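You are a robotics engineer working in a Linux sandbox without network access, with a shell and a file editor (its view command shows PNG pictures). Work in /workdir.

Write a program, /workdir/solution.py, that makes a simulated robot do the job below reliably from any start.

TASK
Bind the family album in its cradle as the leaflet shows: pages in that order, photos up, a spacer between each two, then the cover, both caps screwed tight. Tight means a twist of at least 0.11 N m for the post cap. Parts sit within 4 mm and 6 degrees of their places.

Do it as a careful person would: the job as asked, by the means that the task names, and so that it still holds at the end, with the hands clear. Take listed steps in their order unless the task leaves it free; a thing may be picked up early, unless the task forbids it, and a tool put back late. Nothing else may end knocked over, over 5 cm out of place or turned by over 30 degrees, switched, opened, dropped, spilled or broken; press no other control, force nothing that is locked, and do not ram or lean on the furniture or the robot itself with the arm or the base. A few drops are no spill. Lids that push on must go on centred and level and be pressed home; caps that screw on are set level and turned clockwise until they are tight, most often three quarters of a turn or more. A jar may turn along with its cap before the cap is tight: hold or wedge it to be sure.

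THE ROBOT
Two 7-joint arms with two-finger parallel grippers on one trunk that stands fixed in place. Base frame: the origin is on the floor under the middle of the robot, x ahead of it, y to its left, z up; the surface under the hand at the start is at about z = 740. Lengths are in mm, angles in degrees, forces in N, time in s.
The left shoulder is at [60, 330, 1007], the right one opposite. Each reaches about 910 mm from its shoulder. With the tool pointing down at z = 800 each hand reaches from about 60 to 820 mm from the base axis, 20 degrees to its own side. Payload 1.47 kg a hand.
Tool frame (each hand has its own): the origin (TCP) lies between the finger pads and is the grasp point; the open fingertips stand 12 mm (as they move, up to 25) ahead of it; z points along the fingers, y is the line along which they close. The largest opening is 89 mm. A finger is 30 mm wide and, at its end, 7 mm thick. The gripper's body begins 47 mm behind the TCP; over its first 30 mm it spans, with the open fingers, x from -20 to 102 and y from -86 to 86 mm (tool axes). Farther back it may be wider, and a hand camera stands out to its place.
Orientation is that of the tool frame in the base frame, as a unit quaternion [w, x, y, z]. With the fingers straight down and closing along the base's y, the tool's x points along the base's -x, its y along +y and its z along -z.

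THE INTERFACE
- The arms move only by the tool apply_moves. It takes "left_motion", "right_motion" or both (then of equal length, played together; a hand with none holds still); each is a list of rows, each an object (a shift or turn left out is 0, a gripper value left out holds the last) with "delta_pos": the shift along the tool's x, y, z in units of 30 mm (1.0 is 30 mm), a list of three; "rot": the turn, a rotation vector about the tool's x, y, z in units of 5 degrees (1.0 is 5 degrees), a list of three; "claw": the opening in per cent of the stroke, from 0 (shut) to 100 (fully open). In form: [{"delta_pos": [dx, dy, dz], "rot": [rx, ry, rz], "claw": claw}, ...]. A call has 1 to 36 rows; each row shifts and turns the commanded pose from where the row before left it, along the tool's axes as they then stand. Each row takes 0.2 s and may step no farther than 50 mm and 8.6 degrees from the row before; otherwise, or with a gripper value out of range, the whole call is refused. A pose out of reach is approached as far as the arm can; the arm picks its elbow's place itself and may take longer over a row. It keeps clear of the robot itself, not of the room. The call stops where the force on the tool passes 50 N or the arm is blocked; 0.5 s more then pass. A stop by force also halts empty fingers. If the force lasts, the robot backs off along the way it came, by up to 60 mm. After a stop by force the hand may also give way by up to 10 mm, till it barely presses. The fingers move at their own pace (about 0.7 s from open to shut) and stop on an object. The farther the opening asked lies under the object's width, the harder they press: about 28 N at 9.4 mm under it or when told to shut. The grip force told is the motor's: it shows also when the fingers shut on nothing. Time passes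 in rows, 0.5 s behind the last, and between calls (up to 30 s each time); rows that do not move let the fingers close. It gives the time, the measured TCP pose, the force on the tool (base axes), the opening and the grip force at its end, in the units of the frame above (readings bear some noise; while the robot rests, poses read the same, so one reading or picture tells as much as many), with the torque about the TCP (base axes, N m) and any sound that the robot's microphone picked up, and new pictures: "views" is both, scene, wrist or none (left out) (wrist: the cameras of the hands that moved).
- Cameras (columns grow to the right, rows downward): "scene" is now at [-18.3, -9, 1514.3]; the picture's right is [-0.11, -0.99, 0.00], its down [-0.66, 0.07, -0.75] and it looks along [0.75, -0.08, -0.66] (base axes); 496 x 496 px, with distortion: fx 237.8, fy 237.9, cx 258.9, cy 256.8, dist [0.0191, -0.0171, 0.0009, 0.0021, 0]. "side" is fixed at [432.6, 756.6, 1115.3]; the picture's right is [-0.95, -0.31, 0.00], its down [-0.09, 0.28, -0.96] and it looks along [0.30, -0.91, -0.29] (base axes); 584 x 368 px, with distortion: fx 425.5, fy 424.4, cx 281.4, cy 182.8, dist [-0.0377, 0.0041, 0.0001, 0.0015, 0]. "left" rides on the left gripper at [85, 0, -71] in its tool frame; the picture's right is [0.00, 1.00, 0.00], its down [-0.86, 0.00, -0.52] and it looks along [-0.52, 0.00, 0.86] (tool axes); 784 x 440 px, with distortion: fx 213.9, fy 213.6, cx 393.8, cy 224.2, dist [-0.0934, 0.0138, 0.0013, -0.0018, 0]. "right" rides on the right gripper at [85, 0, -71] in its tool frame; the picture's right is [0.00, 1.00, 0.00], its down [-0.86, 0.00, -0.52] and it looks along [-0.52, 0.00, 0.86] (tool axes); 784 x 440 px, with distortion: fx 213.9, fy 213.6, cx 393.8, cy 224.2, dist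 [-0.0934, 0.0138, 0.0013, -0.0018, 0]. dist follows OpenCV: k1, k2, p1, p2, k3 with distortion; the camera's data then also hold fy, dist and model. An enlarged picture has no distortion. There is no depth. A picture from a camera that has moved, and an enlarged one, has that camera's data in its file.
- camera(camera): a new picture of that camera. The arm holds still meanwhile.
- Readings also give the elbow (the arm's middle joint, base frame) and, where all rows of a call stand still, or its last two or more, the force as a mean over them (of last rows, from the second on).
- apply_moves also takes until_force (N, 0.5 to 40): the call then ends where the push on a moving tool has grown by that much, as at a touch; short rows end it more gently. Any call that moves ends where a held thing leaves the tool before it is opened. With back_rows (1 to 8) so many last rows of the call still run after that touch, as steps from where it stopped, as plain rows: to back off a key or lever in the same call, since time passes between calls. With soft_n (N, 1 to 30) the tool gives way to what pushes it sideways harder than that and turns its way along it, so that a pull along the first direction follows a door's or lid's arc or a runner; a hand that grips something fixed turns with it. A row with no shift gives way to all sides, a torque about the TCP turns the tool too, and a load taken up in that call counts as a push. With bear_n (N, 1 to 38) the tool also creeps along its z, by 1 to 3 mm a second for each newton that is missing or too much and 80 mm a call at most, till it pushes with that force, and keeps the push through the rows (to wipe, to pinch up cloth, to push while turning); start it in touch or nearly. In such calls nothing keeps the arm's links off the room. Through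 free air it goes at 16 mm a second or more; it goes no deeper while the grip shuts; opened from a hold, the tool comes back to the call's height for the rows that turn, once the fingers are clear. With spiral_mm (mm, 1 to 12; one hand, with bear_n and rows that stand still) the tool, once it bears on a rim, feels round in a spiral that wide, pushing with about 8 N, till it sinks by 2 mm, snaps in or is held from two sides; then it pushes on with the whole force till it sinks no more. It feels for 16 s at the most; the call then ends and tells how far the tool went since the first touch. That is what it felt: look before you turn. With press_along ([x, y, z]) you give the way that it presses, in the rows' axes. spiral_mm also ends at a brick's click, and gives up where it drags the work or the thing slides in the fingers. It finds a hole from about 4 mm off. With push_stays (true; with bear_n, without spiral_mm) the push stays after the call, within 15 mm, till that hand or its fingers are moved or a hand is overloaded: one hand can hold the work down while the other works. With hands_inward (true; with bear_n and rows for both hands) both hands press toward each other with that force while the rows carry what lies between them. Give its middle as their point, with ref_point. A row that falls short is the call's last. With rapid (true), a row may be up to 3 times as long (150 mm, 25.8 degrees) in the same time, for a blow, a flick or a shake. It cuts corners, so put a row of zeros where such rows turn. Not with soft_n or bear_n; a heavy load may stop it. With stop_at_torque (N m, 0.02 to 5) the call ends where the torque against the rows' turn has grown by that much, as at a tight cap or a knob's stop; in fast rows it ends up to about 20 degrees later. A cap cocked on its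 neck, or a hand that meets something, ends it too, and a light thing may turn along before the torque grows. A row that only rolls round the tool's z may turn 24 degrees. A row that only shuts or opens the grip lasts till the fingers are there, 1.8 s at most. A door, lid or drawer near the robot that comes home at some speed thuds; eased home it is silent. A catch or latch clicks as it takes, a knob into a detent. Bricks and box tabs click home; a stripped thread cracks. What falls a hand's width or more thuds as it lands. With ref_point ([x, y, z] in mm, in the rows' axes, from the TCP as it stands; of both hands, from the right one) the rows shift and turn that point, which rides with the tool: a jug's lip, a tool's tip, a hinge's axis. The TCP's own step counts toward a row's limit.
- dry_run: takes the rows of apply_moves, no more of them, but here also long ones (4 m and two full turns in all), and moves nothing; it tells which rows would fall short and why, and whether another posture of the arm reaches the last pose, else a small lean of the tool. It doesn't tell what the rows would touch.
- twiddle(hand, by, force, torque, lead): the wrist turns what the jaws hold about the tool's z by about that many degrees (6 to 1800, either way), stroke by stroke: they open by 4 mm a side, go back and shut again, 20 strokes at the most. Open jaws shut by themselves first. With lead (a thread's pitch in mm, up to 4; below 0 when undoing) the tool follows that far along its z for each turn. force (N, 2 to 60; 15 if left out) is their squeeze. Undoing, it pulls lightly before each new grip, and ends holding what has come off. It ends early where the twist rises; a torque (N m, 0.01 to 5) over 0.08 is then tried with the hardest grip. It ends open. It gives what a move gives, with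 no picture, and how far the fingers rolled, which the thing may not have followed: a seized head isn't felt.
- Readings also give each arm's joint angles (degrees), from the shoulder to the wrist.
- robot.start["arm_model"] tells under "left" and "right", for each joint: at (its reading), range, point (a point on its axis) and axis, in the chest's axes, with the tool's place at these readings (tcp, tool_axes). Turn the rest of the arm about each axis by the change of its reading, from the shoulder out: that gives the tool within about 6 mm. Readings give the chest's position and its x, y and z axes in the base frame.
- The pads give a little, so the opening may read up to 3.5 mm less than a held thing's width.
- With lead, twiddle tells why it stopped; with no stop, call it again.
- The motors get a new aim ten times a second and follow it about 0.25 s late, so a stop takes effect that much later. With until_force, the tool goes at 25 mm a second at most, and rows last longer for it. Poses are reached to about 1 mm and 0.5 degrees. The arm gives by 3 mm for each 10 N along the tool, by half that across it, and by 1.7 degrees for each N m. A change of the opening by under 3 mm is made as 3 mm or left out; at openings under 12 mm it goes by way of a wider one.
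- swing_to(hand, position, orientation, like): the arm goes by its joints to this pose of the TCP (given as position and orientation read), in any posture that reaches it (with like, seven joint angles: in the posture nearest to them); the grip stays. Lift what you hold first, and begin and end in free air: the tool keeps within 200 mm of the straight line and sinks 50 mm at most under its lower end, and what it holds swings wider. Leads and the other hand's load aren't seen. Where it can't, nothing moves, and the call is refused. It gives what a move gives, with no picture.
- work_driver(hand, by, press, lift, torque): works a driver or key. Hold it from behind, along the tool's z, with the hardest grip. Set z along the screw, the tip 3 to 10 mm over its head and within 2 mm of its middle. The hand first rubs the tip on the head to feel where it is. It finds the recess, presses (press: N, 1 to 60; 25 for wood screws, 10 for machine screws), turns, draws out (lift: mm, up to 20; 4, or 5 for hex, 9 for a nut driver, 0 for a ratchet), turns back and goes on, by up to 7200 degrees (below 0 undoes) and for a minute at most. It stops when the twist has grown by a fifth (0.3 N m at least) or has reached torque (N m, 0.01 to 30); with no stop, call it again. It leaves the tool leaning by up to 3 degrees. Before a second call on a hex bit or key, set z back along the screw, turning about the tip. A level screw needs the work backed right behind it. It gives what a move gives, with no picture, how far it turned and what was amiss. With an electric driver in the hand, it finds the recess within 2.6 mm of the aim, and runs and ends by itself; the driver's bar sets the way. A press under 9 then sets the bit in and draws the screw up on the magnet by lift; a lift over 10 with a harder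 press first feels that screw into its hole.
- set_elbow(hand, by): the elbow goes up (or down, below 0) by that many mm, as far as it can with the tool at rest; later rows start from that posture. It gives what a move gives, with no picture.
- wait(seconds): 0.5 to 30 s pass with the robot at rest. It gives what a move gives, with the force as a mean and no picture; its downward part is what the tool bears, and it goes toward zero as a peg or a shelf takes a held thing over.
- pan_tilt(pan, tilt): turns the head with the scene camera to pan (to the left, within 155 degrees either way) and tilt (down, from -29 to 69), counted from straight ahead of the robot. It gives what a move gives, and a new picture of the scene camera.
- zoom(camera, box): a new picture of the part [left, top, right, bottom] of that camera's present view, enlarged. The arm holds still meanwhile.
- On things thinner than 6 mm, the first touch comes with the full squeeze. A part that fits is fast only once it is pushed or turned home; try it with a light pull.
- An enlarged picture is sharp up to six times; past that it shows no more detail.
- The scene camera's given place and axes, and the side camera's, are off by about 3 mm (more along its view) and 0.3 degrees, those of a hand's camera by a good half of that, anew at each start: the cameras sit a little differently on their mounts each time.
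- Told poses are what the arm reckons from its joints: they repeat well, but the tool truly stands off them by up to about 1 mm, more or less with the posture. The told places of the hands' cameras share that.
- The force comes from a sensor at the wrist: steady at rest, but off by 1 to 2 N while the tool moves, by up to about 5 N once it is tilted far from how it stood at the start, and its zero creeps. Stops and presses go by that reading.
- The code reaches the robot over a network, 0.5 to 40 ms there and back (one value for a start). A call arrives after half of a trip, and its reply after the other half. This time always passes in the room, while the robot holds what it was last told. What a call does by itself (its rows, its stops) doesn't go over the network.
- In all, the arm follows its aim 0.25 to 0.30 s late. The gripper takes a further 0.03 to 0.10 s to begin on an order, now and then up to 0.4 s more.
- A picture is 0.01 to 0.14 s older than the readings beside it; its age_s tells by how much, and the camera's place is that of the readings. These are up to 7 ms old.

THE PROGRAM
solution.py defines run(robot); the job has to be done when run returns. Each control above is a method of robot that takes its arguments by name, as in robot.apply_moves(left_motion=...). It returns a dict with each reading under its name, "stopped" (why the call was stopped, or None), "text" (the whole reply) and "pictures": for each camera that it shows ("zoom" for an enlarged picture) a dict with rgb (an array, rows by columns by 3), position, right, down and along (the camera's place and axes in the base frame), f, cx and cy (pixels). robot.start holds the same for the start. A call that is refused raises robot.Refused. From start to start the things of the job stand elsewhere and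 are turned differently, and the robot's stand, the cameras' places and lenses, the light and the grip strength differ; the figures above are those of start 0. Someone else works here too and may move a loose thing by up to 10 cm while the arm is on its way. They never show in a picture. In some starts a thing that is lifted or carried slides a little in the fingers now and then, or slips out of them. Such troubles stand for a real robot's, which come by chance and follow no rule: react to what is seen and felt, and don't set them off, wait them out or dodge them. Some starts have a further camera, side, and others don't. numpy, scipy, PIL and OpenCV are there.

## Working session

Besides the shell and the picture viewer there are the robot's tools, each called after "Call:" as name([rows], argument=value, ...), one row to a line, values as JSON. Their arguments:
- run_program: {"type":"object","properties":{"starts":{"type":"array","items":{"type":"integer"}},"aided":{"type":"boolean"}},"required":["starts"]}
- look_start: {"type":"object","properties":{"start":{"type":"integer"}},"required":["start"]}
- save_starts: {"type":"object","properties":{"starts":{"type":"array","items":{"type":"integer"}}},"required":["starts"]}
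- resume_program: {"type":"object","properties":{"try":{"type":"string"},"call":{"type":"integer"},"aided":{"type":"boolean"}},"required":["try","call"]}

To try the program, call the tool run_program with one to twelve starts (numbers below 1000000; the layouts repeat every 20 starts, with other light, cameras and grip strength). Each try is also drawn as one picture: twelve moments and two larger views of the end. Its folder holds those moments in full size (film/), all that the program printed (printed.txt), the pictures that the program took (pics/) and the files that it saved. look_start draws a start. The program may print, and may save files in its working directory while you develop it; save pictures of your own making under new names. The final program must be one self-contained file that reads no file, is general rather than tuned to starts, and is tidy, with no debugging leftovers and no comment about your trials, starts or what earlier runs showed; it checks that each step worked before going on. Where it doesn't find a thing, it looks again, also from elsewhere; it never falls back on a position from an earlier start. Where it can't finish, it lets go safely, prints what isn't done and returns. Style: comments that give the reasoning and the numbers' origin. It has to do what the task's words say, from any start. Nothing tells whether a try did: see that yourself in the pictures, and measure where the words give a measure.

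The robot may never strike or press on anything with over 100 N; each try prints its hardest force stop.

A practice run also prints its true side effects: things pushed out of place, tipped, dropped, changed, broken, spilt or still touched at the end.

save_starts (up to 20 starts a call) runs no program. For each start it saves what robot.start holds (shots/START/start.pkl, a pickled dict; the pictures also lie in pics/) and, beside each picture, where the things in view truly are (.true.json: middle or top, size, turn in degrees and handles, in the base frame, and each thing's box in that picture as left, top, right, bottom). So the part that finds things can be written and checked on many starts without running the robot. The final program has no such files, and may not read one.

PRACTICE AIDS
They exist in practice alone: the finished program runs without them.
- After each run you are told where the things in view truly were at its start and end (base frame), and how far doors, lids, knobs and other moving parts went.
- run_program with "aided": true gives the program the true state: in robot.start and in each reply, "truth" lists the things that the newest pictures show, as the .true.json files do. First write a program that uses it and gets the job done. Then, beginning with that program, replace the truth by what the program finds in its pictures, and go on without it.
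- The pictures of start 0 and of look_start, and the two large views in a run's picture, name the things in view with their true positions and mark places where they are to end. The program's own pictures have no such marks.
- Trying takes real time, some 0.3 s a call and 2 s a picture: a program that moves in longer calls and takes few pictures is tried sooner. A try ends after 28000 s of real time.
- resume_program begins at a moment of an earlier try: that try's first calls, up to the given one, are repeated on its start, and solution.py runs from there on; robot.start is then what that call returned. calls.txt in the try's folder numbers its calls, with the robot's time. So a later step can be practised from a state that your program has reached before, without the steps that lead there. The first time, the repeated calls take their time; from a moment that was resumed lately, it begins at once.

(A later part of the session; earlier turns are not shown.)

```bash
cd /workdir; ls; wc -l src/*.py; cat src/a_geom.py src/b_robot.py
```

```text
aik.py
an1.py
an2.py
e1.py
e2.py
e3.py
e4.py
e5.py
e6.py
kin.py
lg.sh
mk.sh
mktab.py
mont.py
off.py
pics
rect.py
runs
shots
solution.py
src
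start0
summ.py
t1.py
t2.py
t3.py
t4.py
t5.py
t6.py
t7.py
t8.py
t9.py
tile.py
v
xbase.py
    93 src/a_geom.py
   250 src/b_robot.py
   121 src/c_see.py
   148 src/d_things.py
    30 src/dev.py
    90 src/e_holds.py
   514 src/e_job.py
   514 src/e_job_old.py
   371 src/f_job.py
   294 src/g_small.py
     1 src/tab.py
    37 src/x0.py
    81 src/x1.py
    43 src/x2.py
    13 src/x3.py
  2600 total
"""Bind the family album: four pages with spacers between them, the cover, two caps.

The right hand lifts each sheet out of the rack from above and passes it to the left
hand, which lays it over the posts from the robot's side (the rack leaves no room for
a level right hand).  The right hand's camera lines holes and posts up meanwhile.
The left hand sets the spacers and the caps under its own camera.

Lengths are in mm and angles in degrees, in the base frame unless said otherwise.
"""
import copy
import itertools

import cv2
import numpy as np
from scipy.optimize import linear_sum_assignment
from scipy.spatial.transform import Rotation

X, Y, Z = np.eye(3)


class Trouble(Exception):
    """A step did not work."""


# ---------------------------------------------------------------- geometry

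def unit(v):
    return v / np.linalg.norm(v, axis=-1, keepdims=True)


def turn(axis, degrees):
    return Rotation.from_rotvec(unit(np.asarray(axis, float)) * np.radians(degrees)).as_matrix()


def heading(v):
    return np.degrees(np.arctan2(v[1], v[0]))


def level(degrees):
    """The level unit vector with this heading."""
    return turn(Z, degrees) @ X


def axes(x, z):
    return np.column_stack([x, np.cross(z, x), z])


class Pose:
    """A place and an orientation.  `a @ b` chains poses or maps points."""

    def __init__(self, p, R=np.eye(3)):
        self.p, self.R = np.array(p, float), np.array(R, float)

    def __matmul__(self, other):
        if isinstance(other, Pose):
            return Pose(self.p + self.R @ other.p, self.R @ other.R)
        return np.asarray(other, float) @ self.R.T + self.p

    def inverse(self):
        return Pose(-self.R.T @ self.p, self.R.T)

    def shifted(self, by):
        return Pose(self.p + by, self.R)

    def at_height(self, z):
        return Pose([self.p[0], self.p[1], z], self.R)

    def backed(self, by):
        """Moved back along its own z."""
        return self.shifted(-by * self.R[:, 2])

    def turned(self, axis, degrees, about=None):
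        about = self.p if about is None else about
        R = turn(axis, degrees)
        return Pose(about + R @ (self.p - about), R @ self.R)

    def twist_to(self, other):
        """The rotation vector (degrees, own axes) that leads to the other orientation."""
        return Rotation.from_matrix(self.R.T @ other.R).as_rotvec(degrees=True)

    def toward(self, other, share):
        R = Rotation.from_rotvec(self.twist_to(other) * share, degrees=True).as_matrix()
        return Pose(self.p + (other.p - self.p) * share, self.R @ R)

    def gap(self, other):
        return np.linalg.norm(other.p - self.p), np.linalg.norm(self.twist_to(other))


def downward(camera_heading, lean=0):
    """Fingers down, the camera on the given side, the tips swung that way by `lean`."""
    x = level(camera_heading)
    return turn(np.cross(x, Z), lean) @ axes(x, -Z)


# ---------------------------------------------------------------- the robot

# Link lengths, read off robot.start["arm_model"] with all joints at zero: (along, across).
UPPER_ARM, FOREARM, WRIST = (293.0, 52.5), (342.5, 77.5), (247.0, 76.0)
FULL_STRETCH = 645   # shoulder to wrist; the straight arm spans 648.8
EASY_STRETCH = 628   # up to here the elbow is bent enough to follow rows well
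STROKE = 89.0        # the largest opening
TIP = 24.0           # nearly shut fingertips stand this far ahead of the TCP
ROW_TIME = 0.2
LENS = np.array([85.0, 0, -71])   # a hand's camera in the tool frame; it looks 31 degrees inward


class Hand:
    """One arm with its gripper.  Rows are relative, so it keeps the commanded pose."""

    def __init__(self, cell, name):
        self.cell, self.name = cell, name
        self.side = 1 if name == "right" else -1
        model = cell.state["arm_model"][name]
        self.low, self.high = np.array(model["range"]).T
        self.shoulder = np.array(cell.state["chest position"]) + model["point"][0]
        self.aim = self.pose
        self.mount_error = np.zeros(3)   # of its camera, in the tool's axes
        self.load = None                 # the pose of what it holds, in the tool frame
        self.way_back = []               # the poses passed since that was taken
        # Out to the side, the arm is in the way of neither the other nor the head.
        self.rest = Pose([330, -480 * self.side, 1100], downward(0))

    def read(self, what):
        return np.array(self.cell.state[f"{self.name}_{what}"], float)

    @property
    def pose(self):
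        w, x, y, z = self.read("orientation")
        return Pose(self.read("position"), Rotation.from_quat([x, y, z, w]).as_matrix())

    @property
    def width(self):
        return float(self.read("width"))

    @property
    def holds(self):
        return self.load is not None and self.width > 1

    def stretch(self, pose):
        """The least distance from shoulder to wrist with which a pose can be held."""
        d = pose.backed(WRIST[0]).p - self.shoulder
        along = d @ pose.R[:, 2]
        return np.hypot(along, np.sqrt(d @ d - along ** 2) - WRIST[1])

    def least_lean(self, *pose_makers):
        """The least lean with which all these poses (functions of it) are in easy reach."""
        leans = range(0, 37, 2)
        stretch = [max(self.stretch(make(lean)) for make in pose_makers) for lean in leans]
        return leans[np.argmin(np.maximum(stretch, EASY_STRETCH))]

    def azimuth(self, point):
        return heading(point - self.shoulder)

    def postures(self, pose):
        """All joint sets that reach a pose, with elbow and wrist places.

        The last joint fixes the wrist.  The forearm then has to be square to the sixth
        axis and at a known angle to the line from the shoulder, which leaves two ways.
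        """
        def dot(a, b):
            return (a * b).sum(-1, keepdims=True)

        def angle(a, b, about):
            return np.arctan2(dot(np.cross(a, b), about), dot(a, b))

        x, y, z = pose.R.T
        q7 = np.radians(np.arange(-174, 175, 3.0))[:, None]
        c, s = np.cos(q7 * self.side), np.sin(q7 * self.side)
        x6, y6 = s * y - c * x, -s * x - c * y
        wrist = pose.p - WRIST[0] * z + WRIST[1] * x6
        span = np.linalg.norm(wrist - self.shoulder, axis=1, keepdims=True)
        line = (wrist - self.shoulder) / span
        upper, fore = np.hypot(*UPPER_ARM), np.hypot(*FOREARM)
        found = []
        with np.errstate(invalid="ignore"):
            cone = (np.arccos((fore ** 2 + span ** 2 - upper ** 2) / (2 * fore * span))
                    + np.arctan2(FOREARM[1], FOREARM[0]))
            a, b = dot(line, z), dot(line, x6)
            for way, flip in itertools.product((1, -1), repeat=2):
                q6 = -np.arctan2(b, a) - way * np.arccos(np.cos(cone) / np.hypot(a, b))
                z5 = np.cos(q6) * z - np.sin(q6) * x6
                x4 = np.cos(cone) * unit(z5 - dot(z5, line) * line) - np.sin(cone) * line
                y4 = np.cross(z5, x4)
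                elbow = wrist - FOREARM[0] * z5 + FOREARM[1] * x4
                up = unit(elbow - self.shoulder)
                z3 = (UPPER_ARM[0] * up - UPPER_ARM[1] * np.cross(y4, up)) / upper
                q1 = np.arctan2(flip * z3[:, 1:2], flip * z3[:, :1])
                y2 = np.hstack([-np.sin(q1), np.cos(q1), 0 * q1])
                q = np.degrees(np.hstack([
                    self.side * q1, flip * np.arccos(z3[:, 2:]), self.side * angle(y2, y4, z3),
                    angle(z3, z5, y4) % (2 * np.pi), self.side * angle(y4, y6, z5),
                    (q6 + np.pi) % (2 * np.pi) - np.pi, q7]))
                found.append(np.hstack([q, elbow])[((q > self.low) & (q < self.high)).all(1)])
        found = np.vstack(found)
        return found[:, :7], found[:, 7:]

    def swing(self, pose):
        """Go by the joints, into the plainest posture: elbow up, joints off their ends."""
        q, elbow = self.postures(pose)
        if not len(q):
            raise Trouble(f"the {self.name} hand cannot reach {pose.p.round()}")
        room = np.minimum(q - self.low, self.high - q).min(1)
        # A sixth joint below zero would hang the wrist under a level tool.
        merit = np.minimum(room, 45) + elbow[:, 2] / 5 - np.abs(q[:, 2]) / 4 - 200 * (q[:, 5] < 10)
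        x, y, z, w = Rotation.from_matrix(pose.R).as_quat()
        reply = self.cell.call("swing_to", hand=self.name, position=pose.p.tolist(),
                               orientation=[w, x, y, z], like=q[np.argmax(merit)].tolist())
        self.arrive(pose, reply["stopped"])

    def move(self, *poses, speed=200, spin=40, width=None, **stops):
        """Go straight through the poses (mm/s, degrees/s).  With a stop condition,
        tell whether it was met; any other stop is trouble."""
        rows, last = [], self.aim
        for goal in poses:
            far, round_ = last.gap(goal)
            count = max(1, int(np.ceil(max(far / speed, round_ / spin) / ROW_TIME - 0.01)))
            start = last
            for i in range(count):
                # The robot takes rows to a tenth of a mm and degree; the rest goes into the next.
                step = start.toward(goal, (i + 1) / count)
                shift, twist = (last.inverse() @ step.p).round(1), last.twist_to(step).round(1)
                last = last @ Pose(shift, Rotation.from_rotvec(twist, degrees=True).as_matrix())
                row = {"delta_pos": (shift / 30).tolist(), "rot": (twist / 5).tolist()}
                if width is not None:
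                    row["claw"] = min(100, 100 * width / STROKE)
                rows.append((row, last))
        for first in range(0, len(rows), 36):
            part = rows[first:first + 36]
            motion = {f"{self.name}_motion": [row for row, _ in part]}
            stopped = self.cell.call("apply_moves", **motion, **stops)["stopped"]
            if stopped and stops and "asked" in stopped:
                self.aim = self.pose
                return True
            self.arrive(part[-1][1], stopped)
        return False

    def arrive(self, goal, stopped):
        far, round_ = self.pose.gap(goal)
        if stopped or far > 4 or round_ > 3:
            self.aim = self.pose
            raise Trouble(f"the {self.name} hand did not get to {goal.p.round()}: "
                          f"{stopped or f'{far:.0f} mm and {round_:.0f} degrees short'}")
        self.aim = goal

    def grip(self, width):
        self.move(self.aim, width=width)

    def carry(self, *poses, **pace):
        self.move(*poses, **pace)
        self.way_back += poses

    def put_back(self):
        """Go back the way it came, and feel for the end."""
        place, *way = self.way_back
        self.rise(way[-1].p[2] if way else 0)
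        self.move(*way[::-1], speed=100, spin=30)
        self.move(place, until_force=3)
        self.load = None

    def rise(self, z):
        """Go up to a height, and in toward the shoulder where the reach asks for it."""
        goal = self.aim.at_height(max(z, self.aim.p[2]))
        for _ in range(30):
            if self.stretch(goal) > EASY_STRETCH:
                goal = goal.shifted(-10 * level(self.azimuth(goal.p)))
        self.move(goal)


def tones(rgb):
    """Brightness and two colour ratios, as logarithms: contrasts then hold in any light."""
    r, g, b = np.moveaxis(np.log(rgb.astype(np.float32) + 16), -1, 0)
    return np.dstack([(r + g + b) / 3, r - g, g - b])


class View:
    """A picture with its camera's geometry."""

    def __init__(self, picture, camera):
        self.rgb, self.camera = picture["rgb"], camera
        self.tones = tones(self.rgb)
        self.pose = Pose(picture["position"],
                         np.column_stack([picture[k] for k in ("right", "down", "along")]))
        self.f = np.array([picture["f"], picture.get("fy", picture["f"])])
        self.centre = np.array([picture["cx"], picture["cy"]])
        self.dist = picture.get("dist")

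    def project(self, points):
        q = (np.asarray(points, float) - self.pose.p) @ self.pose.R
        xy = q[..., :2] / np.maximum(q[..., 2:], 1)
        if self.dist is not None:
            # Only used to aim a zoom, so the radial terms are enough.
            r2 = np.minimum((xy ** 2).sum(-1, keepdims=True), 5)
            xy = xy * (1 + self.dist[0] * r2 + self.dist[1] * r2 ** 2)
        return self.centre + self.f * xy

    def scale(self, point):
        """Pixels to the mm at a point."""
        return self.f[0] / max((point - self.pose.p) @ self.pose.R[:, 2], 1)


class Cell:
    """The robot with its latest readings and its cameras."""

    def __init__(self, robot):
        self.robot, self.state = robot, dict(robot.start)
        self.left, self.right = Hand(self, "left"), Hand(self, "right")
        self.hands = {"left": self.left, "right": self.right}
        self.cameras = {name: View(shot, name) for name, shot in robot.start["pictures"].items()}
        self.mounts = {name: hand.pose.inverse() @ self.cameras[name].pose
                       for name, hand in self.hands.items()}

    def call(self, control, **arguments):
        try:
            reply = getattr(self.robot, control)(**arguments)
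        except self.robot.Refused as why:
            raise Trouble(f"{control} was refused: {why}") from None
        self.state.update(reply)
        return reply

    def turn_head(self, point):
        d = point - self.cameras["scene"].pose.p
        tilt = np.degrees(np.arctan2(-d[2], np.hypot(d[0], d[1])))
        reply = self.call("pan_tilt", pan=float(heading(d)), tilt=float(min(tilt, 68)))
        self.cameras["scene"] = View(reply["pictures"]["scene"], "scene")

    def look(self, camera, points, margin):
        """An enlarged picture that holds the points and a margin round them."""
        whole = self.cameras[camera]
        if camera in self.hands:
            whole.pose = self.hands[camera].pose @ self.mounts[camera]
        ring = margin * np.array([level(a) for a in range(0, 360, 45)])
        pixels = whole.project((np.reshape(points, (-1, 1, 3)) + ring).reshape(-1, 3))
        size = np.array(whole.rgb.shape[1::-1])
        low, high = np.clip(pixels.min(0), 0, size), np.clip(pixels.max(0), 0, size)
        half = np.maximum(high - low, size / 6) / 2   # pictures are sharp up to six times
        middle = np.clip((low + high) / 2, half, size - half)
        box = np.round([*(middle - half), *(middle + half)]).astype(int).tolist()
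        view = View(self.call("zoom", camera=camera, box=box)["pictures"]["zoom"], camera)
        if camera in self.hands:
            hand = self.hands[camera]
            view.pose = view.pose.shifted(hand.pose.R @ hand.mount_error)
        return view
```

```bash
cd /workdir; cat src/c_see.py src/d_things.py
```

```text
# ---------------------------------------------------------------- outlines in pictures

class Outline:
    """Points on the rim of a flat face (z = 0), their outward directions, and the
    thickness of what lies under the face.  `shade` weighs brightness against colour:
    it is low for things whose glints and lit walls would draw false rims."""

    def __init__(self, *parts, thickness=0.0, shade=1.0):
        self.rim, self.out = (np.vstack(column) for column in zip(*parts))
        self.thickness, self.shade = thickness, shade

    def silhouette(self, view, pose):
        """Where a wall faces the camera, its foot stands out instead of the rim."""
        eye = pose.inverse() @ view.pose.p
        facing = ((eye - self.rim) * self.out).sum(1) > 0
        return self.rim - self.thickness * np.outer(facing == (eye[2] > 0), Z)


def edge(start, end, count):
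    """A straight rim with the inside on its left."""
    start, end = np.array([*start, 0.0]), np.array([*end, 0.0])
    share = (np.arange(count)[:, None] + 0.5) / count
    return start + share * (end - start), np.tile(np.cross(unit(end - start), Z), (count, 1))


def box(x, y, counts):
    corners = [(-x, -y), (x, -y), (x, y), (-x, y), (-x, -y)]
    return [edge(corners[i], corners[i + 1], counts[i % 2]) for i in range(4)]


def ring(x, y, radius, count):
    """A round rim; a radius below zero makes it a hole's."""
    out = np.array([level(a) for a in np.arange(count) * 360 / count])
    return np.array([x, y, 0]) + radius * out, out


def spread(most, step):
    count = np.ceil(most / step)
    return np.arange(-count, count + 1) * step


def scan(view, outline, pose, reach, step, turns=(0,), tint=None, plane=np.eye(3), count=1, apart=20):
    """Try an outline at all shifts and turns within a plane.  Gives the best (score, pose)
    pairs; the score, 0 to 1, is the contrast across the rim where the inside has the tint."""
    scale = view.scale(pose.p)
    image = cv2.GaussianBlur(view.tones, (0, 0), max(0.6, 0.3 * step * scale))
    likeness = np.ones(image.shape[:2]) if tint is None else tint(image)
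    image = np.dstack([image, likeness]).astype(np.float32)
    lens = np.array([[view.f[0], 0, view.centre[0]], [0, view.f[1], view.centre[1]], [0, 0, 1]])
    half = np.ceil(np.ones(2) * reach / step).astype(int)
    first = -step * plane[:, :2] @ half
    weights = np.array([[outline.shade ** 2, 1.0, 1, 0]])

    def seen(point):
        """The picture at this point of the outline, for every shift."""
        grid = np.column_stack([step * plane[:, :2], point + first - view.pose.p])
        return cv2.warpPerspective(image, lens @ view.pose.R.T @ grid, tuple(2 * half + 1),
                                   flags=cv2.INTER_LINEAR | cv2.WARP_INVERSE_MAP,
                                   borderMode=cv2.BORDER_REPLICATE)

    scores = np.zeros((len(turns), *(2 * half[::-1] + 1)), np.float32)
    for score, angle in zip(scores, turns):
        turned = pose.turned(plane[:, 2], angle)
        rim, out = turned @ outline.silhouette(view, turned), outline.out @ turned.R.T
        across = unit(np.cross(rim - view.pose.p, np.cross(turned.R[:, 2], out)))
        across *= np.sign((across * out).sum(1, keepdims=True)) * max(step, 1.5 / scale)
        for inner, outer in zip(rim - across, rim + across):
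            inside = seen(inner)
            contrast = cv2.transform((inside - seen(outer)) ** 2, weights)
            score += inside[..., 3] * contrast / (contrast + 0.04) / len(rim)
    best, found = scores.max(0), []
    rows, columns = np.indices(best.shape)
    for _ in range(count):
        row, column = np.unravel_index(np.argmax(best), best.shape)
        turned = pose.turned(plane[:, 2], turns[np.argmax(scores[:, row, column])])
        found.append((float(best[row, column]),
                      turned.shifted(first + step * plane[:, :2] @ [column, row])))
        best[np.hypot(rows - row, columns - column) * step < apart] = 0
    return found


def refine(view, outline, pose, slack, band, tint=None):
    """Pull an outline onto the edges that lie within `band` mm of it.  `slack` tells how
    far it may go along and about its own axes (mm, degrees; 0 fixes).  Gives the pose
    and the share of the rim that has an edge."""
    image = cv2.GaussianBlur(view.tones, (0, 0), 0.8)
    scale = view.scale(pose.p)
    slack, amount = np.array(slack, float), np.zeros(6)

    def placed(amount):
        x = amount * slack
        return pose @ Pose(x[:3], Rotation.from_rotvec(x[3:], degrees=True).as_matrix())

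    for window in np.geomspace(max(band * scale, 2), 1.5, 8):
        now = placed(amount)
        rim = outline.silhouette(view, now)
        pixels = view.project(now @ rim)
        along, out = (view.project(now @ (rim + 0.1 * way)) - pixels
                      for way in (np.cross(Z, outline.out), outline.out))
        normal = unit(along[:, ::-1] * [1, -1])
        normal *= np.sign((normal * out).sum(1, keepdims=True))
        offsets = np.arange(-2 * window - 3, 2 * window + 3, 0.25)
        line = (pixels[:, None] + offsets[:, None] * normal[:, None]).astype(np.float32)
        profile = cv2.remap(image, line, None, cv2.INTER_CUBIC, borderMode=cv2.BORDER_REPLICATE)
        slope = np.linalg.norm((profile[:, 12:-8] - profile[:, 8:-12]) * [outline.shade, 1, 1], axis=2)
        offsets = offsets[10:-10]
        peak = (slope >= np.roll(slope, 1, 1)) & (slope >= np.roll(slope, -1, 1))
        peak[:, [0, -1]] = False
        # Faint edges count little; so do far ones, and those with another colour inside.
        merit = peak * slope / (slope + 0.03) * np.exp(-0.5 * (offsets / window) ** 2)
        likeness = 1 if tint is None else 0.2 + 0.8 * tint(profile[:, :-20])
        best = np.argmax(merit * likeness, axis=1)
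        miss, weight = offsets[best], (merit * likeness).max(1) ** 2
        moves = np.column_stack([
            ((view.project(placed(amount + 1e-3 * e) @ rim) - pixels) * normal).sum(1) / 1e-3
            for e in np.eye(6)])
        amount += np.linalg.solve(moves.T @ (weight[:, None] * moves) + np.eye(6),
                                  moves.T @ (weight * miss) - amount)
    return placed(amount), float((merit.max(1) > 0.3).mean())


# ---------------------------------------------------------------- the things

# Heights: the table's is given; the others are measured up from it on the parts.
TABLE = 740.0
BACK_TOP = TABLE + 48
POST_TIP = TABLE + 75
SHOULDER = POST_TIP - 7      # the 5 mm thread ends on the 6 mm shaft
RACK_TOP = TABLE + 190
FENCE_TOP = TABLE + 50
RAIL_TOP = TABLE + 15
TRAY_FLOOR = TABLE + 5
PAGE, COVER, SPACER, CAP_HEIGHT = 2.0, 3.0, 3.0, 11.0   # thicknesses
SPACER_WIDTH, CAP_WIDTH = 22.0, 20.0
RAILS = np.array([-5.0, 50])                            # across the tray, from its middle
PAIR = np.array([[-40.0, 0, 0], [40, 0, 0]])            # posts, and holes, about their middle

# A sheet's frame: origin in the middle of the photo side, x from the holes to the free
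# end, z out of the photos.  Its holes' frame has x along them, like the posts' frame.
SHEET_CORNERS = np.array([[x, y, 0.0] for x in (-90, 90) for y in (-65, 65)])
SHEET_HOLES = Pose([-78, 0, 0], axes(Y, Z))


def sheet_end(depth, count):
    """The free end of a sheet, with so much of both sides."""
    return Outline(edge((90 - depth, -65), (90, -65), count), edge((90, -65), (90, 65), 12),
                   edge((90, 65), (90 - depth, 65), count), thickness=PAGE, shade=0.6)


def holes(count):
    return [ring(x, 0, -4, count) for x in PAIR[:, 0]]


SHEET = Outline(*box(90, 65, (14, 10)), thickness=PAGE)
HOLES = Outline(*holes(16), thickness=PAGE)
BOUND_END = Outline(*holes(16), edge((65, -30), (65, 12), 6), edge((65, 12), (-65, 12), 12),
                    edge((-65, 12), (-65, -30), 6), thickness=PAGE)
STRIP = Outline(*box(65, 11, (8, 3)), thickness=SPACER)
HOLED_STRIP = Outline(*box(65, 11, (16, 8)), *holes(16), thickness=SPACER)
CAP = Outline(ring(0, 0, CAP_WIDTH / 2, 32), thickness=CAP_HEIGHT - 1)
CAP_FACE = Outline(ring(0, 0, CAP_WIDTH / 2 - 0.9, 32))   # inside the chamfer
TRAY = Outline(*box(100, 100, (8, 8)), thickness=15)
LEAFLET = Outline(*box(210, 148.5, (8, 6)))   # an A3 board
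FENCE = Outline(edge((74.4, -100), (74.4, 21.4), 8), edge((74.4, 21.4), (-74.4, 21.4), 12),
                edge((-74.4, 21.4), (-74.4, -100), 8))   # the cradle's, about the posts' right place
ENDPAPER = Outline(*box(60.5, 75.6, (8, 10)))   # on the album's back; its middle is 88.4 from the posts


def tinted(colour, brightness, ratios):
    """How like a colour each pixel is, given how far brightness and ratios may stray."""
    spread = np.array([brightness, ratios, ratios])
    return lambda image: 1 / (1 + (((image - colour) / spread) ** 2).sum(-1) ** 2)


WHITE = tinted((5.5, 0.02, 0.08), 0.8, 0.17)
GREY = tinted((4.7, 0.11, 0.1), 0.55, 0.18)
WOOD = tinted((5.3, 0.17, 0.33), 0.6, 0.22)
BRASS = tinted((4.9, 0.3, 0.95), 2.0, 0.42)


def colour_at(view, points):
    pixels = view.project(points).astype(np.float32)[None]
    return np.median(cv2.remap(view.tones, pixels, None, cv2.INTER_LINEAR)[0], axis=0)


def sheet_colour(view, pose):
    """The colour of the margin at the free end, which no photo covers."""
    return colour_at(view, pose @ [[86, y, 0] for y in range(-56, 57, 8)])


def colour_gaps(wanted, seen):
    """Squared differences of all pairs of colours; brightness counts half."""
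    return (((np.array(wanted)[:, None] - np.array(seen)) * [0.5, 1, 1]) ** 2).sum(-1)


def brass_only(view, point, size):
    """The view with small brass things white and all else black.  Brass is yellower
    than any page, or else glints; both count from the surroundings' median colour."""
    around = tones(cv2.medianBlur(view.rgb, min(2 * int(size * view.scale(point) / 2) + 1, 201)))
    lead = view.tones - around
    yellow = lead[..., 2] / np.maximum(0.9 - around[..., 2], 0.3)
    glint = lead[..., 0] / np.clip(5.5 - around[..., 0], 0.25, 0.7)
    share = np.clip((np.maximum(yellow, 0) + np.maximum(glint, 0) - 0.2) / 0.6, 0, 1)
    bare = copy.copy(view)
    bare.tones = share[..., None] * np.float32([0.5, 0, 0])
    return bare


def post_outline(view, spine, posts, lowest):
    """The posts' silhouette, drawn in the plane of their tips: each slice of a post is
    a disc there, shifted toward the camera's foot."""
    eye = spine.inverse() @ view.pose.p
    slices = [(0, 1.7), (0.9, 2.65)] + [(d, 2.65 if d < 7 else 3) for d in np.arange(2, lowest, 0.5)]
    parts = []
    for post in posts:
        toward = unit((eye - post) * [1, 1, 0])
        discs = [((eye + (post - depth * Z - eye) * eye[2] / (eye[2] + depth)) * [1, 1, 0],
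                  radius * eye[2] / (eye[2] + depth)) for depth, radius in slices]
        centres, radii = (np.array(column) for column in zip(*discs))
        out = np.array([turn(Z, a) @ -toward for a in np.linspace(-80, 80, 11)])
        outermost = np.argmax(out @ centres.T + radii, axis=1)
        parts.append((centres[outermost] + radii[outermost, None] * out, out))
        for side in (np.cross(Z, toward), np.cross(toward, Z)):
            down = np.linspace(2, len(slices) - 1, 4).astype(int)
            parts.append((centres[down] + radii[down, None] * side, np.tile(side, (4, 1))))
    return Outline(*parts)


def standing(x, y, lean=3):
    """A sheet in the rack, holes down, facing the robot and leaning back."""
    return Pose([x, y, RACK_TOP - 90], turn(Y, lean) @ axes(Z, -X))


def read_leaflet(view, pose):
    """The colours of the pages in the order of the steps, then the cover's.

    The steps fill a grid of panels, 101.5 by 86 mm; 2, 4, 6 and 8 each show a page.
    Its bare margin beside the holes runs from (-70, 85) to (-79, 64) in panel 2."""
    margin = np.linspace([-70, 85, 0], [-79, 64, 0], 9)
    margin = np.vstack([margin + dx * X for dx in (-2, 0, 2)])
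    pages = [margin + [203 * column, -86 * row, 0] for row in (0, 1) for column in (0, 1)]
    cover = np.linspace([125, -85, 0], [175, -85, 0], 9)   # in the last panel, from above
    return [colour_at(view, pose @ points) for points in pages + [cover]]


def find_posts(view, guess, reach, stack_top, posts=PAIR):
    """The posts' frame (at their tips, x from the near to the far one), or None.
    A single post tells neither the turn nor the depth."""
    view, visible = brass_only(view, guess.p, 18), min(POST_TIP - stack_top, 12)
    both = len(posts) - 1
    for reach, step, turns in ((reach, 1.2, both * reach / 3), (2, 0.5, both * 1.5)):
        score, guess = scan(view, post_outline(view, guess, posts, visible), guess, reach, step,
                            spread(turns, step), lambda image: 2 * image[..., 0])[0]
    pose, share = refine(view, post_outline(view, guess, posts, visible), guess,
                         (2, 2, 2 * both, 0, 0, 2 * both), 0.8)
    DBG(score, share, pose)
    return pose if score > 0.4 and share > 0.6 else None


def locate(view, outline, guess, reach, turns, step, slack, tint=None, plane=np.eye(3), least=0.5):
    """The pose of a thing within `reach` mm and `turns` degrees of a guess, or None."""
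    size = np.linalg.norm(outline.rim, axis=1).max()
    score, pose = scan(view, outline, guess, reach, step, spread(turns, np.degrees(step / size)),
                       tint, plane)[0]
    pose, share = refine(view, outline, pose, slack, 1.5 * step, tint)
    DBG(_sys._getframe(1).f_code.co_name, score, share, pose, 'moved', guess.inverse() @ pose)
    return pose if score > least and share > 0.6 else None
```

```bash
cd /workdir; cat src/e_holds.py src/f_job.py
```

```text
# ---------------------------------------------------------------- holds

LAY_TILT = 9   # free end up, so that the lower finger (12.5 thick) clears the stack

# The left hand holds a sheet by its near edge, on the bare part beside the small photo.
# Its tip lies deep enough for the sheet to balance on that finger and on its bound end.
SIDE_GRIP = Pose([45, -31, 0], turn(Z, -12) @ axes(-X, Y)).backed(TIP)
CARRY_HEIGHT = RACK_TOP + 35   # clears the other sheets even if this one slides a little
HANDOVER = Pose([513, -20, TABLE + 295], axes(Z, Y))   # upright between the arms, holes down


def top_grip(slant):
    """The right hand's hold on a sheet's free end: 22 mm deep, beside the photos."""
    return Pose([68 + slant ** 2 / 125, -25, 0], turn(Z, -slant) @ axes(Y, -X)).backed(TIP)


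def lifted(tool, grip, z, way=Z):
    """The tool pose moved till the held sheet's lowest corner is at this height."""
    lowest = (tool @ grip.inverse() @ SHEET_CORNERS)[:, 2].min()
    return tool.shifted((z - lowest) / way[2] * way)


def plan_draw(hand, sheet):
    """How to draw a sheet: the hold, and the tool's poses at the grip, out of the slot
    and over the rack.  The sheet is first stood nearly upright, so that it would fall
    back into its slot.  Where the arm is too short to lift it straight up, the hold
    slants, the sheet is tipped forward, and it turns in its plane as it rises."""
    lean = np.degrees(np.arcsin(sheet.R[2, 2]))
    plans = []
    for tip, slant in itertools.product((0, 1.5, 3, 4), (0, 12, -12, 25, -25)):
        grip = top_grip(slant)
        tipped = sheet.turned(sheet.R[:, 1], min(2 - tip - lean, 0), sheet @ [-90, 0, 0])
        up, across, normal = tipped.R.T
        hold = tipped @ grip
        for lift, swing, shift in itertools.product(
                (45, 34), (0, 30, -30, 60, -60, 80, -80), (0, 50, -50, 100, -100)):
            free = hold.shifted(lift * up)   # the slots are 26 deep
            out = lifted(free.turned(normal, -swing).shifted(shift * across), grip, CARRY_HEIGHT, up)
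            path = [free.toward(out, share) for share in np.linspace(0, 1, 7)]
            dips = any(lifted(pose, grip, TABLE + 7 + lift).p[2] > pose.p[2] for pose in path)
            if dips or abs(slant + swing) > 95:
                continue
            strain = max(hand.stretch(pose) for pose in path + [hold]) - EASY_STRETCH + 8
            cost = (3 * max(strain, 0) + tip ** 2 + abs(slant) / 3 + abs(swing) / 8
                    + abs(shift) / 25 - lift / 2)
            plans.append((cost, grip, hold, free, out))
    return min(plans, key=lambda plan: plan[0])[1:]


def overhead(hand, point, height):
    """The tool pose from which its camera looks straight down on a point."""
    R = downward(hand.azimuth(point), 31)
    return Pose(point + height * Z - R @ LENS, R)


def pinch(point, camera_heading, lean, ahead=0):
    """Fingers down with their lowest corner at the point's height, and the middle of
    their 32 mm wide ends `ahead` of it."""
    middle = point + ahead * level(camera_heading) + 15 * np.sin(np.radians(lean)) * Z
    return Pose(middle, downward(camera_heading, lean)).backed(TIP)


def room_in_tray(tray, tool, width):
    """How far the ends of the open fingers (7 thick) stay from the tray's rim and rails."""
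    ends = tool @ [[x, side * (width / 2 + y), TIP]
                   for x in range(-16, 17, 4) for y in (0, 7) for side in (-1, 1)]
    x, y, _ = (tray.inverse() @ ends).T
    out = np.maximum(np.abs(x), np.abs(y))
    rails = np.abs(x[:, None] - RAILS).min(1) - 4 + 99 * (out > 97)
    return min(np.abs(out - 97).min() - 3, rails.min())


def upright(pose, z):
    return Pose([*pose.p[:2], z], turn(Z, heading(pose.R[:, 0])))


class Sheet:
    """A page or the cover."""

    def __init__(self, name, colour, thickness):
        self.name, self.colour, self.thickness = name, colour, thickness
        self.shades = [tinted(colour, 0.8, 0.27),
                       tinted([min(colour[0] + 0.4, 5.5), *(0.4 * colour[1:])], 0.5, 0.2)]
        self.pose = None   # in the rack

    def tint(self, image):
        """Its colour on the leaflet, or that colour washed out by strong light."""
        return np.maximum(*(shade(image) for shade in self.shades))


# ---------------------------------------------------------------- the job

class Job:
    def __init__(self, robot):
        self.cell = Cell(robot)
        self.left, self.right = self.cell.left, self.cell.right
        self.sheets = []          # those still to come
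        self.top = None           # the last one laid
        self.stack_top = BACK_TOP
        self.spine = None         # the posts' frame, as last seen
        self.tray = None
        self.vacant = None        # a place on its rails from which a spacer was taken
        self.capped = []          # the posts that bear a tight cap
        self.again = 0            # how often the present step has gone wrong
        self.let_go = False       # whether its part has been left on the posts

    # ------------------------------------------------------------ trouble

    def attempt(self, name, step):
        """Do a step, afresh after each trouble; tells whether it is done."""
        self.let_go = False
        for self.again in range(8):
            try:
                step()
                return True
            except Trouble as why:
                print(f"{name}: {why}")
                DBG('TROUBLE', name, why)
            self.clear(keep_sheet=True)
        return False

    def clear(self, keep_sheet=False):
        """Put back what the hands hold, and take them out of the way.  The left hand
        cannot reach the rack, so it keeps a sheet as long as there is hope."""
        for hand in sorted((self.left, self.right), key=lambda hand: hand.holds):
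            try:
                if keep_sheet and hand.holds and self.sheet_passed:
                    continue
                if hand.holds:
                    hand.put_back()
                if not self.parked(hand):
                    hand.load = None
                    hand.grip(hand.width + 8)
                    hand.move(hand.aim.backed(55), speed=80)
            except Trouble as why:
                print(why)
            try:
                self.park(hand)
            except Trouble as why:
                print(why)

    @property
    def sheet_passed(self):
        return self.left.holds and self.left.width < 10

    def check_hold(self, hand, width, name):
        # The pads give, so the opening may read less than a thick thing's width.
        if not max(width / 2, width - 4) < hand.width < width + 4:
            raise Trouble(f"{name} is not in the {hand.name} hand")

    # ------------------------------------------------------------ finding

    def parked(self, hand):
        return hand.aim.gap(hand.rest)[0] < 5

    def park(self, hand):
        if not self.parked(hand):
            hand.rise(TABLE + 320 + 60 * hand.holds)
            hand.swing(hand.rest)

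    def overviews(self):
        """Pictures of the whole table, each from another place."""
        table = [[400, -520, TABLE], [400, 540, TABLE],
                 [1100, -400, TABLE + 270], [1100, 400, TABLE + 270]]
        self.park(self.right)
        self.park(self.left)
        for aside in (0, 200):
            self.cell.turn_head(np.array([650, aside, TABLE + 60]))
            yield self.cell.look("scene", table, aside)
        for hand in (self.right, self.left):
            if not hand.holds:
                hand.swing(Pose([400, -150 * hand.side, TABLE + 400], downward(0, 55)))
                yield self.cell.look(hand.name, table, 0)
                self.park(hand)

    def seek(self, what, finder):
        for view in self.overviews():
            found = finder(view)
            if found is not None:
                self.park(self.right)
                self.park(self.left)
                return found
        raise Trouble(f"{what} cannot be seen")

    def see_leaflet(self, view):
        guess = Pose([900, 0, TABLE + 131], turn(Y, 30) @ axes(-Y, -X))   # it leans back by 30 degrees
        score, pose = scan(view, LEAFLET, guess, 320, 8, spread(36, 3), WHITE)[0]
        view = self.cell.look(view.camera, pose @ LEAFLET.rim, 30)
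        pose, share = refine(view, LEAFLET, pose, (8, 8, 8, 2, 1, 3), 10)
        DBG(score, share)
        return read_leaflet(view, pose) if score > 0.65 and share > 0.6 else None

    def see_rack(self, view):
        """The clearest sheet gives the rack's line, along which the others stand.  They are
        matched to the leaflet all at once: a cast of the light then cancels out."""
        def tint(image):
            return np.max([sheet.tint(image) for sheet in self.sheets], axis=0)

        outline = sheet_end(28, 4)
        _, first = scan(view, outline, standing(580, -280), 280, 4, spread(40, 4), tint)[0]
        line = turn(Z, heading(first.R[:, 1]) - 90)
        view = self.cell.look(view.camera, [first @ [90, 0, 0] + x * line[:, 0] for x in (-150, 150)], 90)
        found = scan(view, outline, first, (200, 14), 2, spread(4, 2), tint, line, len(self.sheets), 24)
        DBG([round(f[0], 2) for f in found])
        if found[-1][0] < 0.45:
            return None
        colours = [sheet_colour(view, pose) for _, pose in found]
        gaps = colour_gaps([sheet.colour for sheet in self.sheets], colours)
        for sheet, i in zip(self.sheets, linear_sum_assignment(gaps)[1]):
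            sheet.pose, sheet.colour = found[i][1], colours[i]
        return True

    def see_album(self, view, guess, reach, turns, step, least):
        """The posts' frame, from the topmost sheet or else from the endpaper."""
        outline, tint, to_posts = ENDPAPER, WHITE, Pose([0, 88.4, 0])
        if self.top is not None:
            outline, tint, to_posts = SHEET, self.top.tint, SHEET_HOLES
        guess = guess.at_height(self.stack_top) @ to_posts.inverse()
        found = locate(view, outline, guess, reach, turns, step, (5, 5, 0, 0, 0, 4), tint, least=least)
        return None if found is None else (found @ to_posts).at_height(POST_TIP)

    def find_album(self):
        anywhere = Pose([620, 90, 0])
        self.spine = self.seek("the album", lambda view: self.see_album(view, anywhere, 300, 30, 4, 0.55))

    def view_album(self):
        """Look down on the album with the right hand, and seek it if it is gone."""
        hand = self.right
        self.park(self.left)
        for _ in range(2):
            hand.rise(TABLE + 200)
            hand.move(overhead(hand, self.spine @ [0, -70, -7], 210 + 10 * self.again), width=STROKE)
            view = self.cell.look("right", self.spine @ SHEET_HOLES.inverse() @ SHEET_CORNERS, 45)
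            spine = self.see_album(view, self.spine, 20, 4, 2, 0.4)
            if spine is not None:
                self.spine = spine
                return view
            self.find_album()
        raise Trouble("the album cannot be seen from above")

    def see_posts(self, camera, reach, posts=PAIR):
        view = self.cell.look(camera, self.spine @ posts, reach + 8)
        spine = find_posts(view, self.spine.at_height(POST_TIP), reach, self.stack_top, posts)
        if spine is None:
            raise Trouble("the posts are not where they were")
        self.spine = spine

    def calibrate(self, hand):
        """A hand's camera sits up to 4 mm off its told place.  Seen at three rolls of
        the wrist, the endpaper seems to circle by that error; its height gives the rest."""
        paper = self.spine.at_height(BACK_TOP) @ Pose([0, -88.4, 0])

        def pose(lean, roll=0):
            return Pose(paper.p, downward(hand.azimuth(paper.p), lean) @ turn(Z, roll)).backed(65)

        lean = hand.least_lean(pose)
        hand.move(pose(lean).at_height(TABLE + 280).shifted([-80, 0, 0]), width=STROKE)
        rows, seen = [[0, 0, 10, 0, 0, 0]], [[10 * BACK_TOP]]
        for roll in (0, 75, -75):
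            hand.move(pose(lean, roll))
            view = self.cell.look(hand.name, paper @ ENDPAPER.rim, 20)
            found = locate(view, ENDPAPER, paper, 21, 2, 3, (5, 5, 5, 0, 0, 3), WHITE, least=0.4)
            if found is None:
                raise Trouble("the album has moved")
            rows.append(np.hstack([np.eye(3), -hand.pose.R]))
            seen.append(found.p)
        solution, misfit = np.linalg.lstsq(np.vstack(rows), np.concatenate(seen), rcond=None)[:2]
        DBG(solution, misfit)
        if misfit[0] > 4:
            raise Trouble("the album has moved")
        hand.mount_error += solution[3:]
        hand.move(pose(lean))
        self.park(hand)
        self.spine = upright(Pose(solution[:3], found.R), POST_TIP) @ Pose([0, 88.4, 0])

    def get_ready(self):
        colours = self.seek("the leaflet", self.see_leaflet)
        self.sheets = [Sheet(f"page {i + 1}", colour, PAGE) for i, colour in enumerate(colours[:4])]
        self.sheets.append(Sheet("the cover", colours[4], COVER))
        self.find_album()
        self.calibrate(self.left)
        self.calibrate(self.right)

    def check_stack(self, hand, outline, thickness, tint):
        """A sheet or spacer has to lie flat on the stack: only with both posts through
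        its holes can it lie that low.  If so, it counts to the stack."""
        guess = self.spine.at_height(self.stack_top + thickness)
        view = self.cell.look(hand.name, guess @ outline.rim, 22)
        found = locate(view, outline, guess, 10, 3, 1, (2, 2, 4, 0, 2, 2), tint, least=0.35)
        if found is None or np.abs((found @ PAIR)[:, 2] - guess.p[2]).max() > 4:
            raise Trouble("it does not lie on the posts")
        self.stack_top += thickness
        self.spine = upright(found, POST_TIP)

    # ------------------------------------------------------------ sheets

    def add_sheet(self):
        sheet, hand = self.sheets[0], self.right
        if self.let_go:
            hand.move(overhead(hand, self.spine.p, 210 + 15 * self.again), width=STROKE)
        else:
            if self.sheet_passed:
                self.view_album()
                self.park(hand)
                self.left.swing(HANDOVER @ SHEET_HOLES @ self.left.load.inverse())
            else:
                self.draw_sheet(sheet)
                self.pass_sheet(sheet)
            self.lay_sheet(sheet)
        self.check_stack(hand, BOUND_END, sheet.thickness, sheet.tint)
        self.top = self.sheets.pop(0)
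        hand.rise(TABLE + 300)

    def draw_sheet(self, sheet):
        """Take a sheet out of the rack with the right hand."""
        hand = self.right
        if sheet.pose is None:
            self.seek(sheet.name, self.see_rack)
        grip = plan_draw(hand, sheet.pose)[0]
        # From 35 mm before the sheet the camera sees its face, and so its lean.
        lookout = (sheet.pose @ grip).shifted(75 * Z + 35 * sheet.pose.R[:, 2]).turned(sheet.pose.R[:, 1], -15)
        self.park(self.left)
        self.park(hand)
        hand.swing(lookout.shifted([-50, 0, 50]))
        hand.move(lookout, width=18)
        view = self.cell.look("right", sheet.pose @ SHEET_CORNERS, 35)
        guess, sheet.pose = sheet.pose, None
        score, guess = scan(view, sheet_end(60, 5), guess, 20, 1.5, spread(4, 1), sheet.tint)[0]
        pose, share = refine(view, sheet_end(130, 12), guess, (1.5, 4, 6, 3, 4, 0), 3)
        gaps = colour_gaps([other.colour for other in self.sheets], [sheet_colour(view, pose)])
        DBG(score, share, pose @ [90, 0, 0], np.degrees(np.arcsin(pose.R[2, 2])), gaps.ravel())
        if score < 0.42 or share < 0.6 or gaps.argmin() > 0:
            raise Trouble("it is not where it was seen")
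        sheet.pose = pose = pose.shifted((RACK_TOP - (pose @ [90, 0, 0])[2]) * Z)
        pose = pose.backed(sheet.thickness / 2)
        grip, hold, free, out = plan_draw(hand, pose)
        # The sheets lean back, so the gap behind may be the narrower: keep 2 mm forward.
        astride = Pose((pose @ grip).p + 2 * pose.R[:, 2], hold.R)
        hand.move(astride.shifted(34 * pose.R[:, 0]), speed=100)
        if hand.move(astride, until_force=5):
            raise Trouble("the fingers met something beside it")
        hand.move(hold, speed=30, width=8)
        hand.grip(0)
        self.check_hold(hand, sheet.thickness, "it")
        hand.load, hand.way_back = grip.inverse(), [hold]
        # Draw it in before turning it, which takes reach.
        near = Pose([470, -230, out.p[2]], out.R)
        path = [near.toward(HANDOVER @ grip, share) for share in np.linspace(0, 1, 11)]
        path = [lifted(pose, grip, CARRY_HEIGHT) for pose in path[:5]] + path[5:]
        hand.carry(free, speed=50)
        hand.carry(out, speed=100, spin=30)
        hand.carry(*path)
        self.check_hold(hand, sheet.thickness, "it")

    def pass_sheet(self, sheet):
        """From the right hand to the left, whose camera first sees how it hangs."""
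        left, right = self.left, self.right
        guess = right.pose @ right.load
        for back, aside in ((75, 180), (110, 130), (50, 230)):
            left.swing((guess @ SIDE_GRIP).backed(back).shifted(aside * Y))
            view = self.cell.look("left", guess @ SHEET_CORNERS, 40)
            pose = locate(view, SHEET, guess, 36, 20, 3, (5, 5, 1, 0, 0, 4), sheet.tint, guess.R, 0.4)
            if pose is not None:
                break
        else:
            raise Trouble("it cannot be seen in the right hand")
        take = pose.backed(sheet.thickness / 2) @ SIDE_GRIP
        left.move(take.backed(75), width=30)
        left.move(take, speed=80)
        left.grip(0)
        self.check_hold(left, sheet.thickness, "it")
        left.load, right.load = left.pose.inverse() @ pose @ SHEET_HOLES, None
        # Should all else fail, it can be left lying on top of the posts.
        left.way_back = [self.over_posts(sheet, z) for z in (POST_TIP, TABLE + 250)]
        right.grip(30)
        right.move(right.aim.backed(40), right.aim.backed(40).shifted([-40, -170, -30]))

    def over_posts(self, sheet, z, aside=0):
        """The left hand's pose with the sheet's underside this high at the holes."""
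        place = self.spine.at_height(z + sheet.thickness) @ Pose([0, aside, 0], turn(X, -LAY_TILT))
        return place @ self.left.load.inverse()

    def see_holes(self, sheet):
        """How the sheet lies in the left hand; the wider search is for one that has slid."""
        guess = self.left.pose @ self.left.load
        for reach, turns in ((8, 4), (45, 20)):
            view = self.cell.look("right", guess @ PAIR, reach + 22)
            found = locate(view, BOUND_END, guess, reach, turns, 1.5, (3, 3, 3, 0, 0, 3),
                           sheet.tint, guess.R, 0.3)
            if found is not None:
                found, share = refine(view, HOLES, found, (1, 1, 2, 0, 0, 1), 1)
                DBG(share, guess.inverse() @ found)
                if share > 0.7:
                    self.left.load = self.left.pose.inverse() @ found
                    return
        raise Trouble("its holes cannot be seen")

    def line_up(self, place, see):
        """Bring the holes of what the left hand holds over the posts, look and correct.
        Holes of 8 mm take the posts' 3.4 mm tips from 2.3 mm off."""
        hand = self.left
        for _ in range(4):
            hand.move(place(POST_TIP + 11), place(POST_TIP + 4.5), speed=60)
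            see()
            off = np.abs(hand.pose @ hand.load @ PAIR - self.spine @ PAIR)[:, :2].max()
            DBG(off)
            if off < 0.85:
                break
        if off > 1.5:
            raise Trouble("it does not stay over the posts")

    def lay_sheet(self, sheet):
        left, right = self.left, self.right
        beside = self.over_posts(sheet, POST_TIP + 25, -38)
        left.move(beside.at_height(TABLE + 270))
        left.move(beside)
        lookout = overhead(right, self.spine @ [0, -5, 0], 210)
        right.move(lookout.shifted(60 * Z), lookout, width=STROKE)
        self.see_posts("right", 15)
        left.move(self.over_posts(sheet, POST_TIP + 16), speed=80)
        self.see_holes(sheet)
        self.line_up(lambda z: self.over_posts(sheet, z), lambda: self.see_holes(sheet))
        free = left.read("ft_torque")
        left.move(self.over_posts(sheet, max(self.stack_top + 3.5, BACK_TOP + 9)), speed=15)
        DBG(left.read("ft_torque") - free)
        # Caught on a post's tip, the sheet twists the hand with some 0.4 N m.
        if (left.read("ft_torque") - free) @ self.spine.R[:, 0] > 0.25:
            raise Trouble("it does not go over the posts")
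        bound, left.load, self.let_go = left.pose @ left.load, None, True
        left.grip(sheet.thickness + 3.5)
        # Slide out under the free end: drawn back, the finger would let the sheet tip off a post.
        out = left.aim.shifted(-76 * bound.R[:, 1]).turned(bound.R[:, 0], 2, bound.p)
        left.move(out, speed=100)
        left.move(out.backed(70), out.backed(70).shifted([0, 60, 120]))

    def square_up(self):
        """The finger drags the loose album a little with each sheet: push it home again."""
        hand = self.right
        for _ in range(4):
            view = self.view_album()
            guess = self.spine.at_height(FENCE_TOP) @ Pose([0, 9, 0])
            home = locate(view, FENCE, guess, (6, 16), 3, 2, (3, 3, 0, 0, 0, 3), WOOD)
            if home is None:
                raise Trouble("the cradle cannot be seen")
            creep = (home.inverse() @ self.spine.p)[1]
            DBG(home.inverse() @ self.spine)
            if creep > -1.5:
                return

            def behind(y):
                """The fingers' sides (16 from their middle) at the free end of sheets at y."""
                return pinch(home @ [0, y - 168 - 16, -1], heading(home.R[:, 1]), 0)

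            hand.move(behind(creep - 8).shifted(35 * Z), width=70)
            if hand.move(behind(creep - 8), until_force=4):
                raise Trouble("the fingers met something beside the album")
            hand.move(behind(0.5), speed=10, until_force=3)
            hand.move(behind(-8), behind(-8).shifted(40 * Z), speed=80)
        raise Trouble("the album does not go home in its cradle")
```

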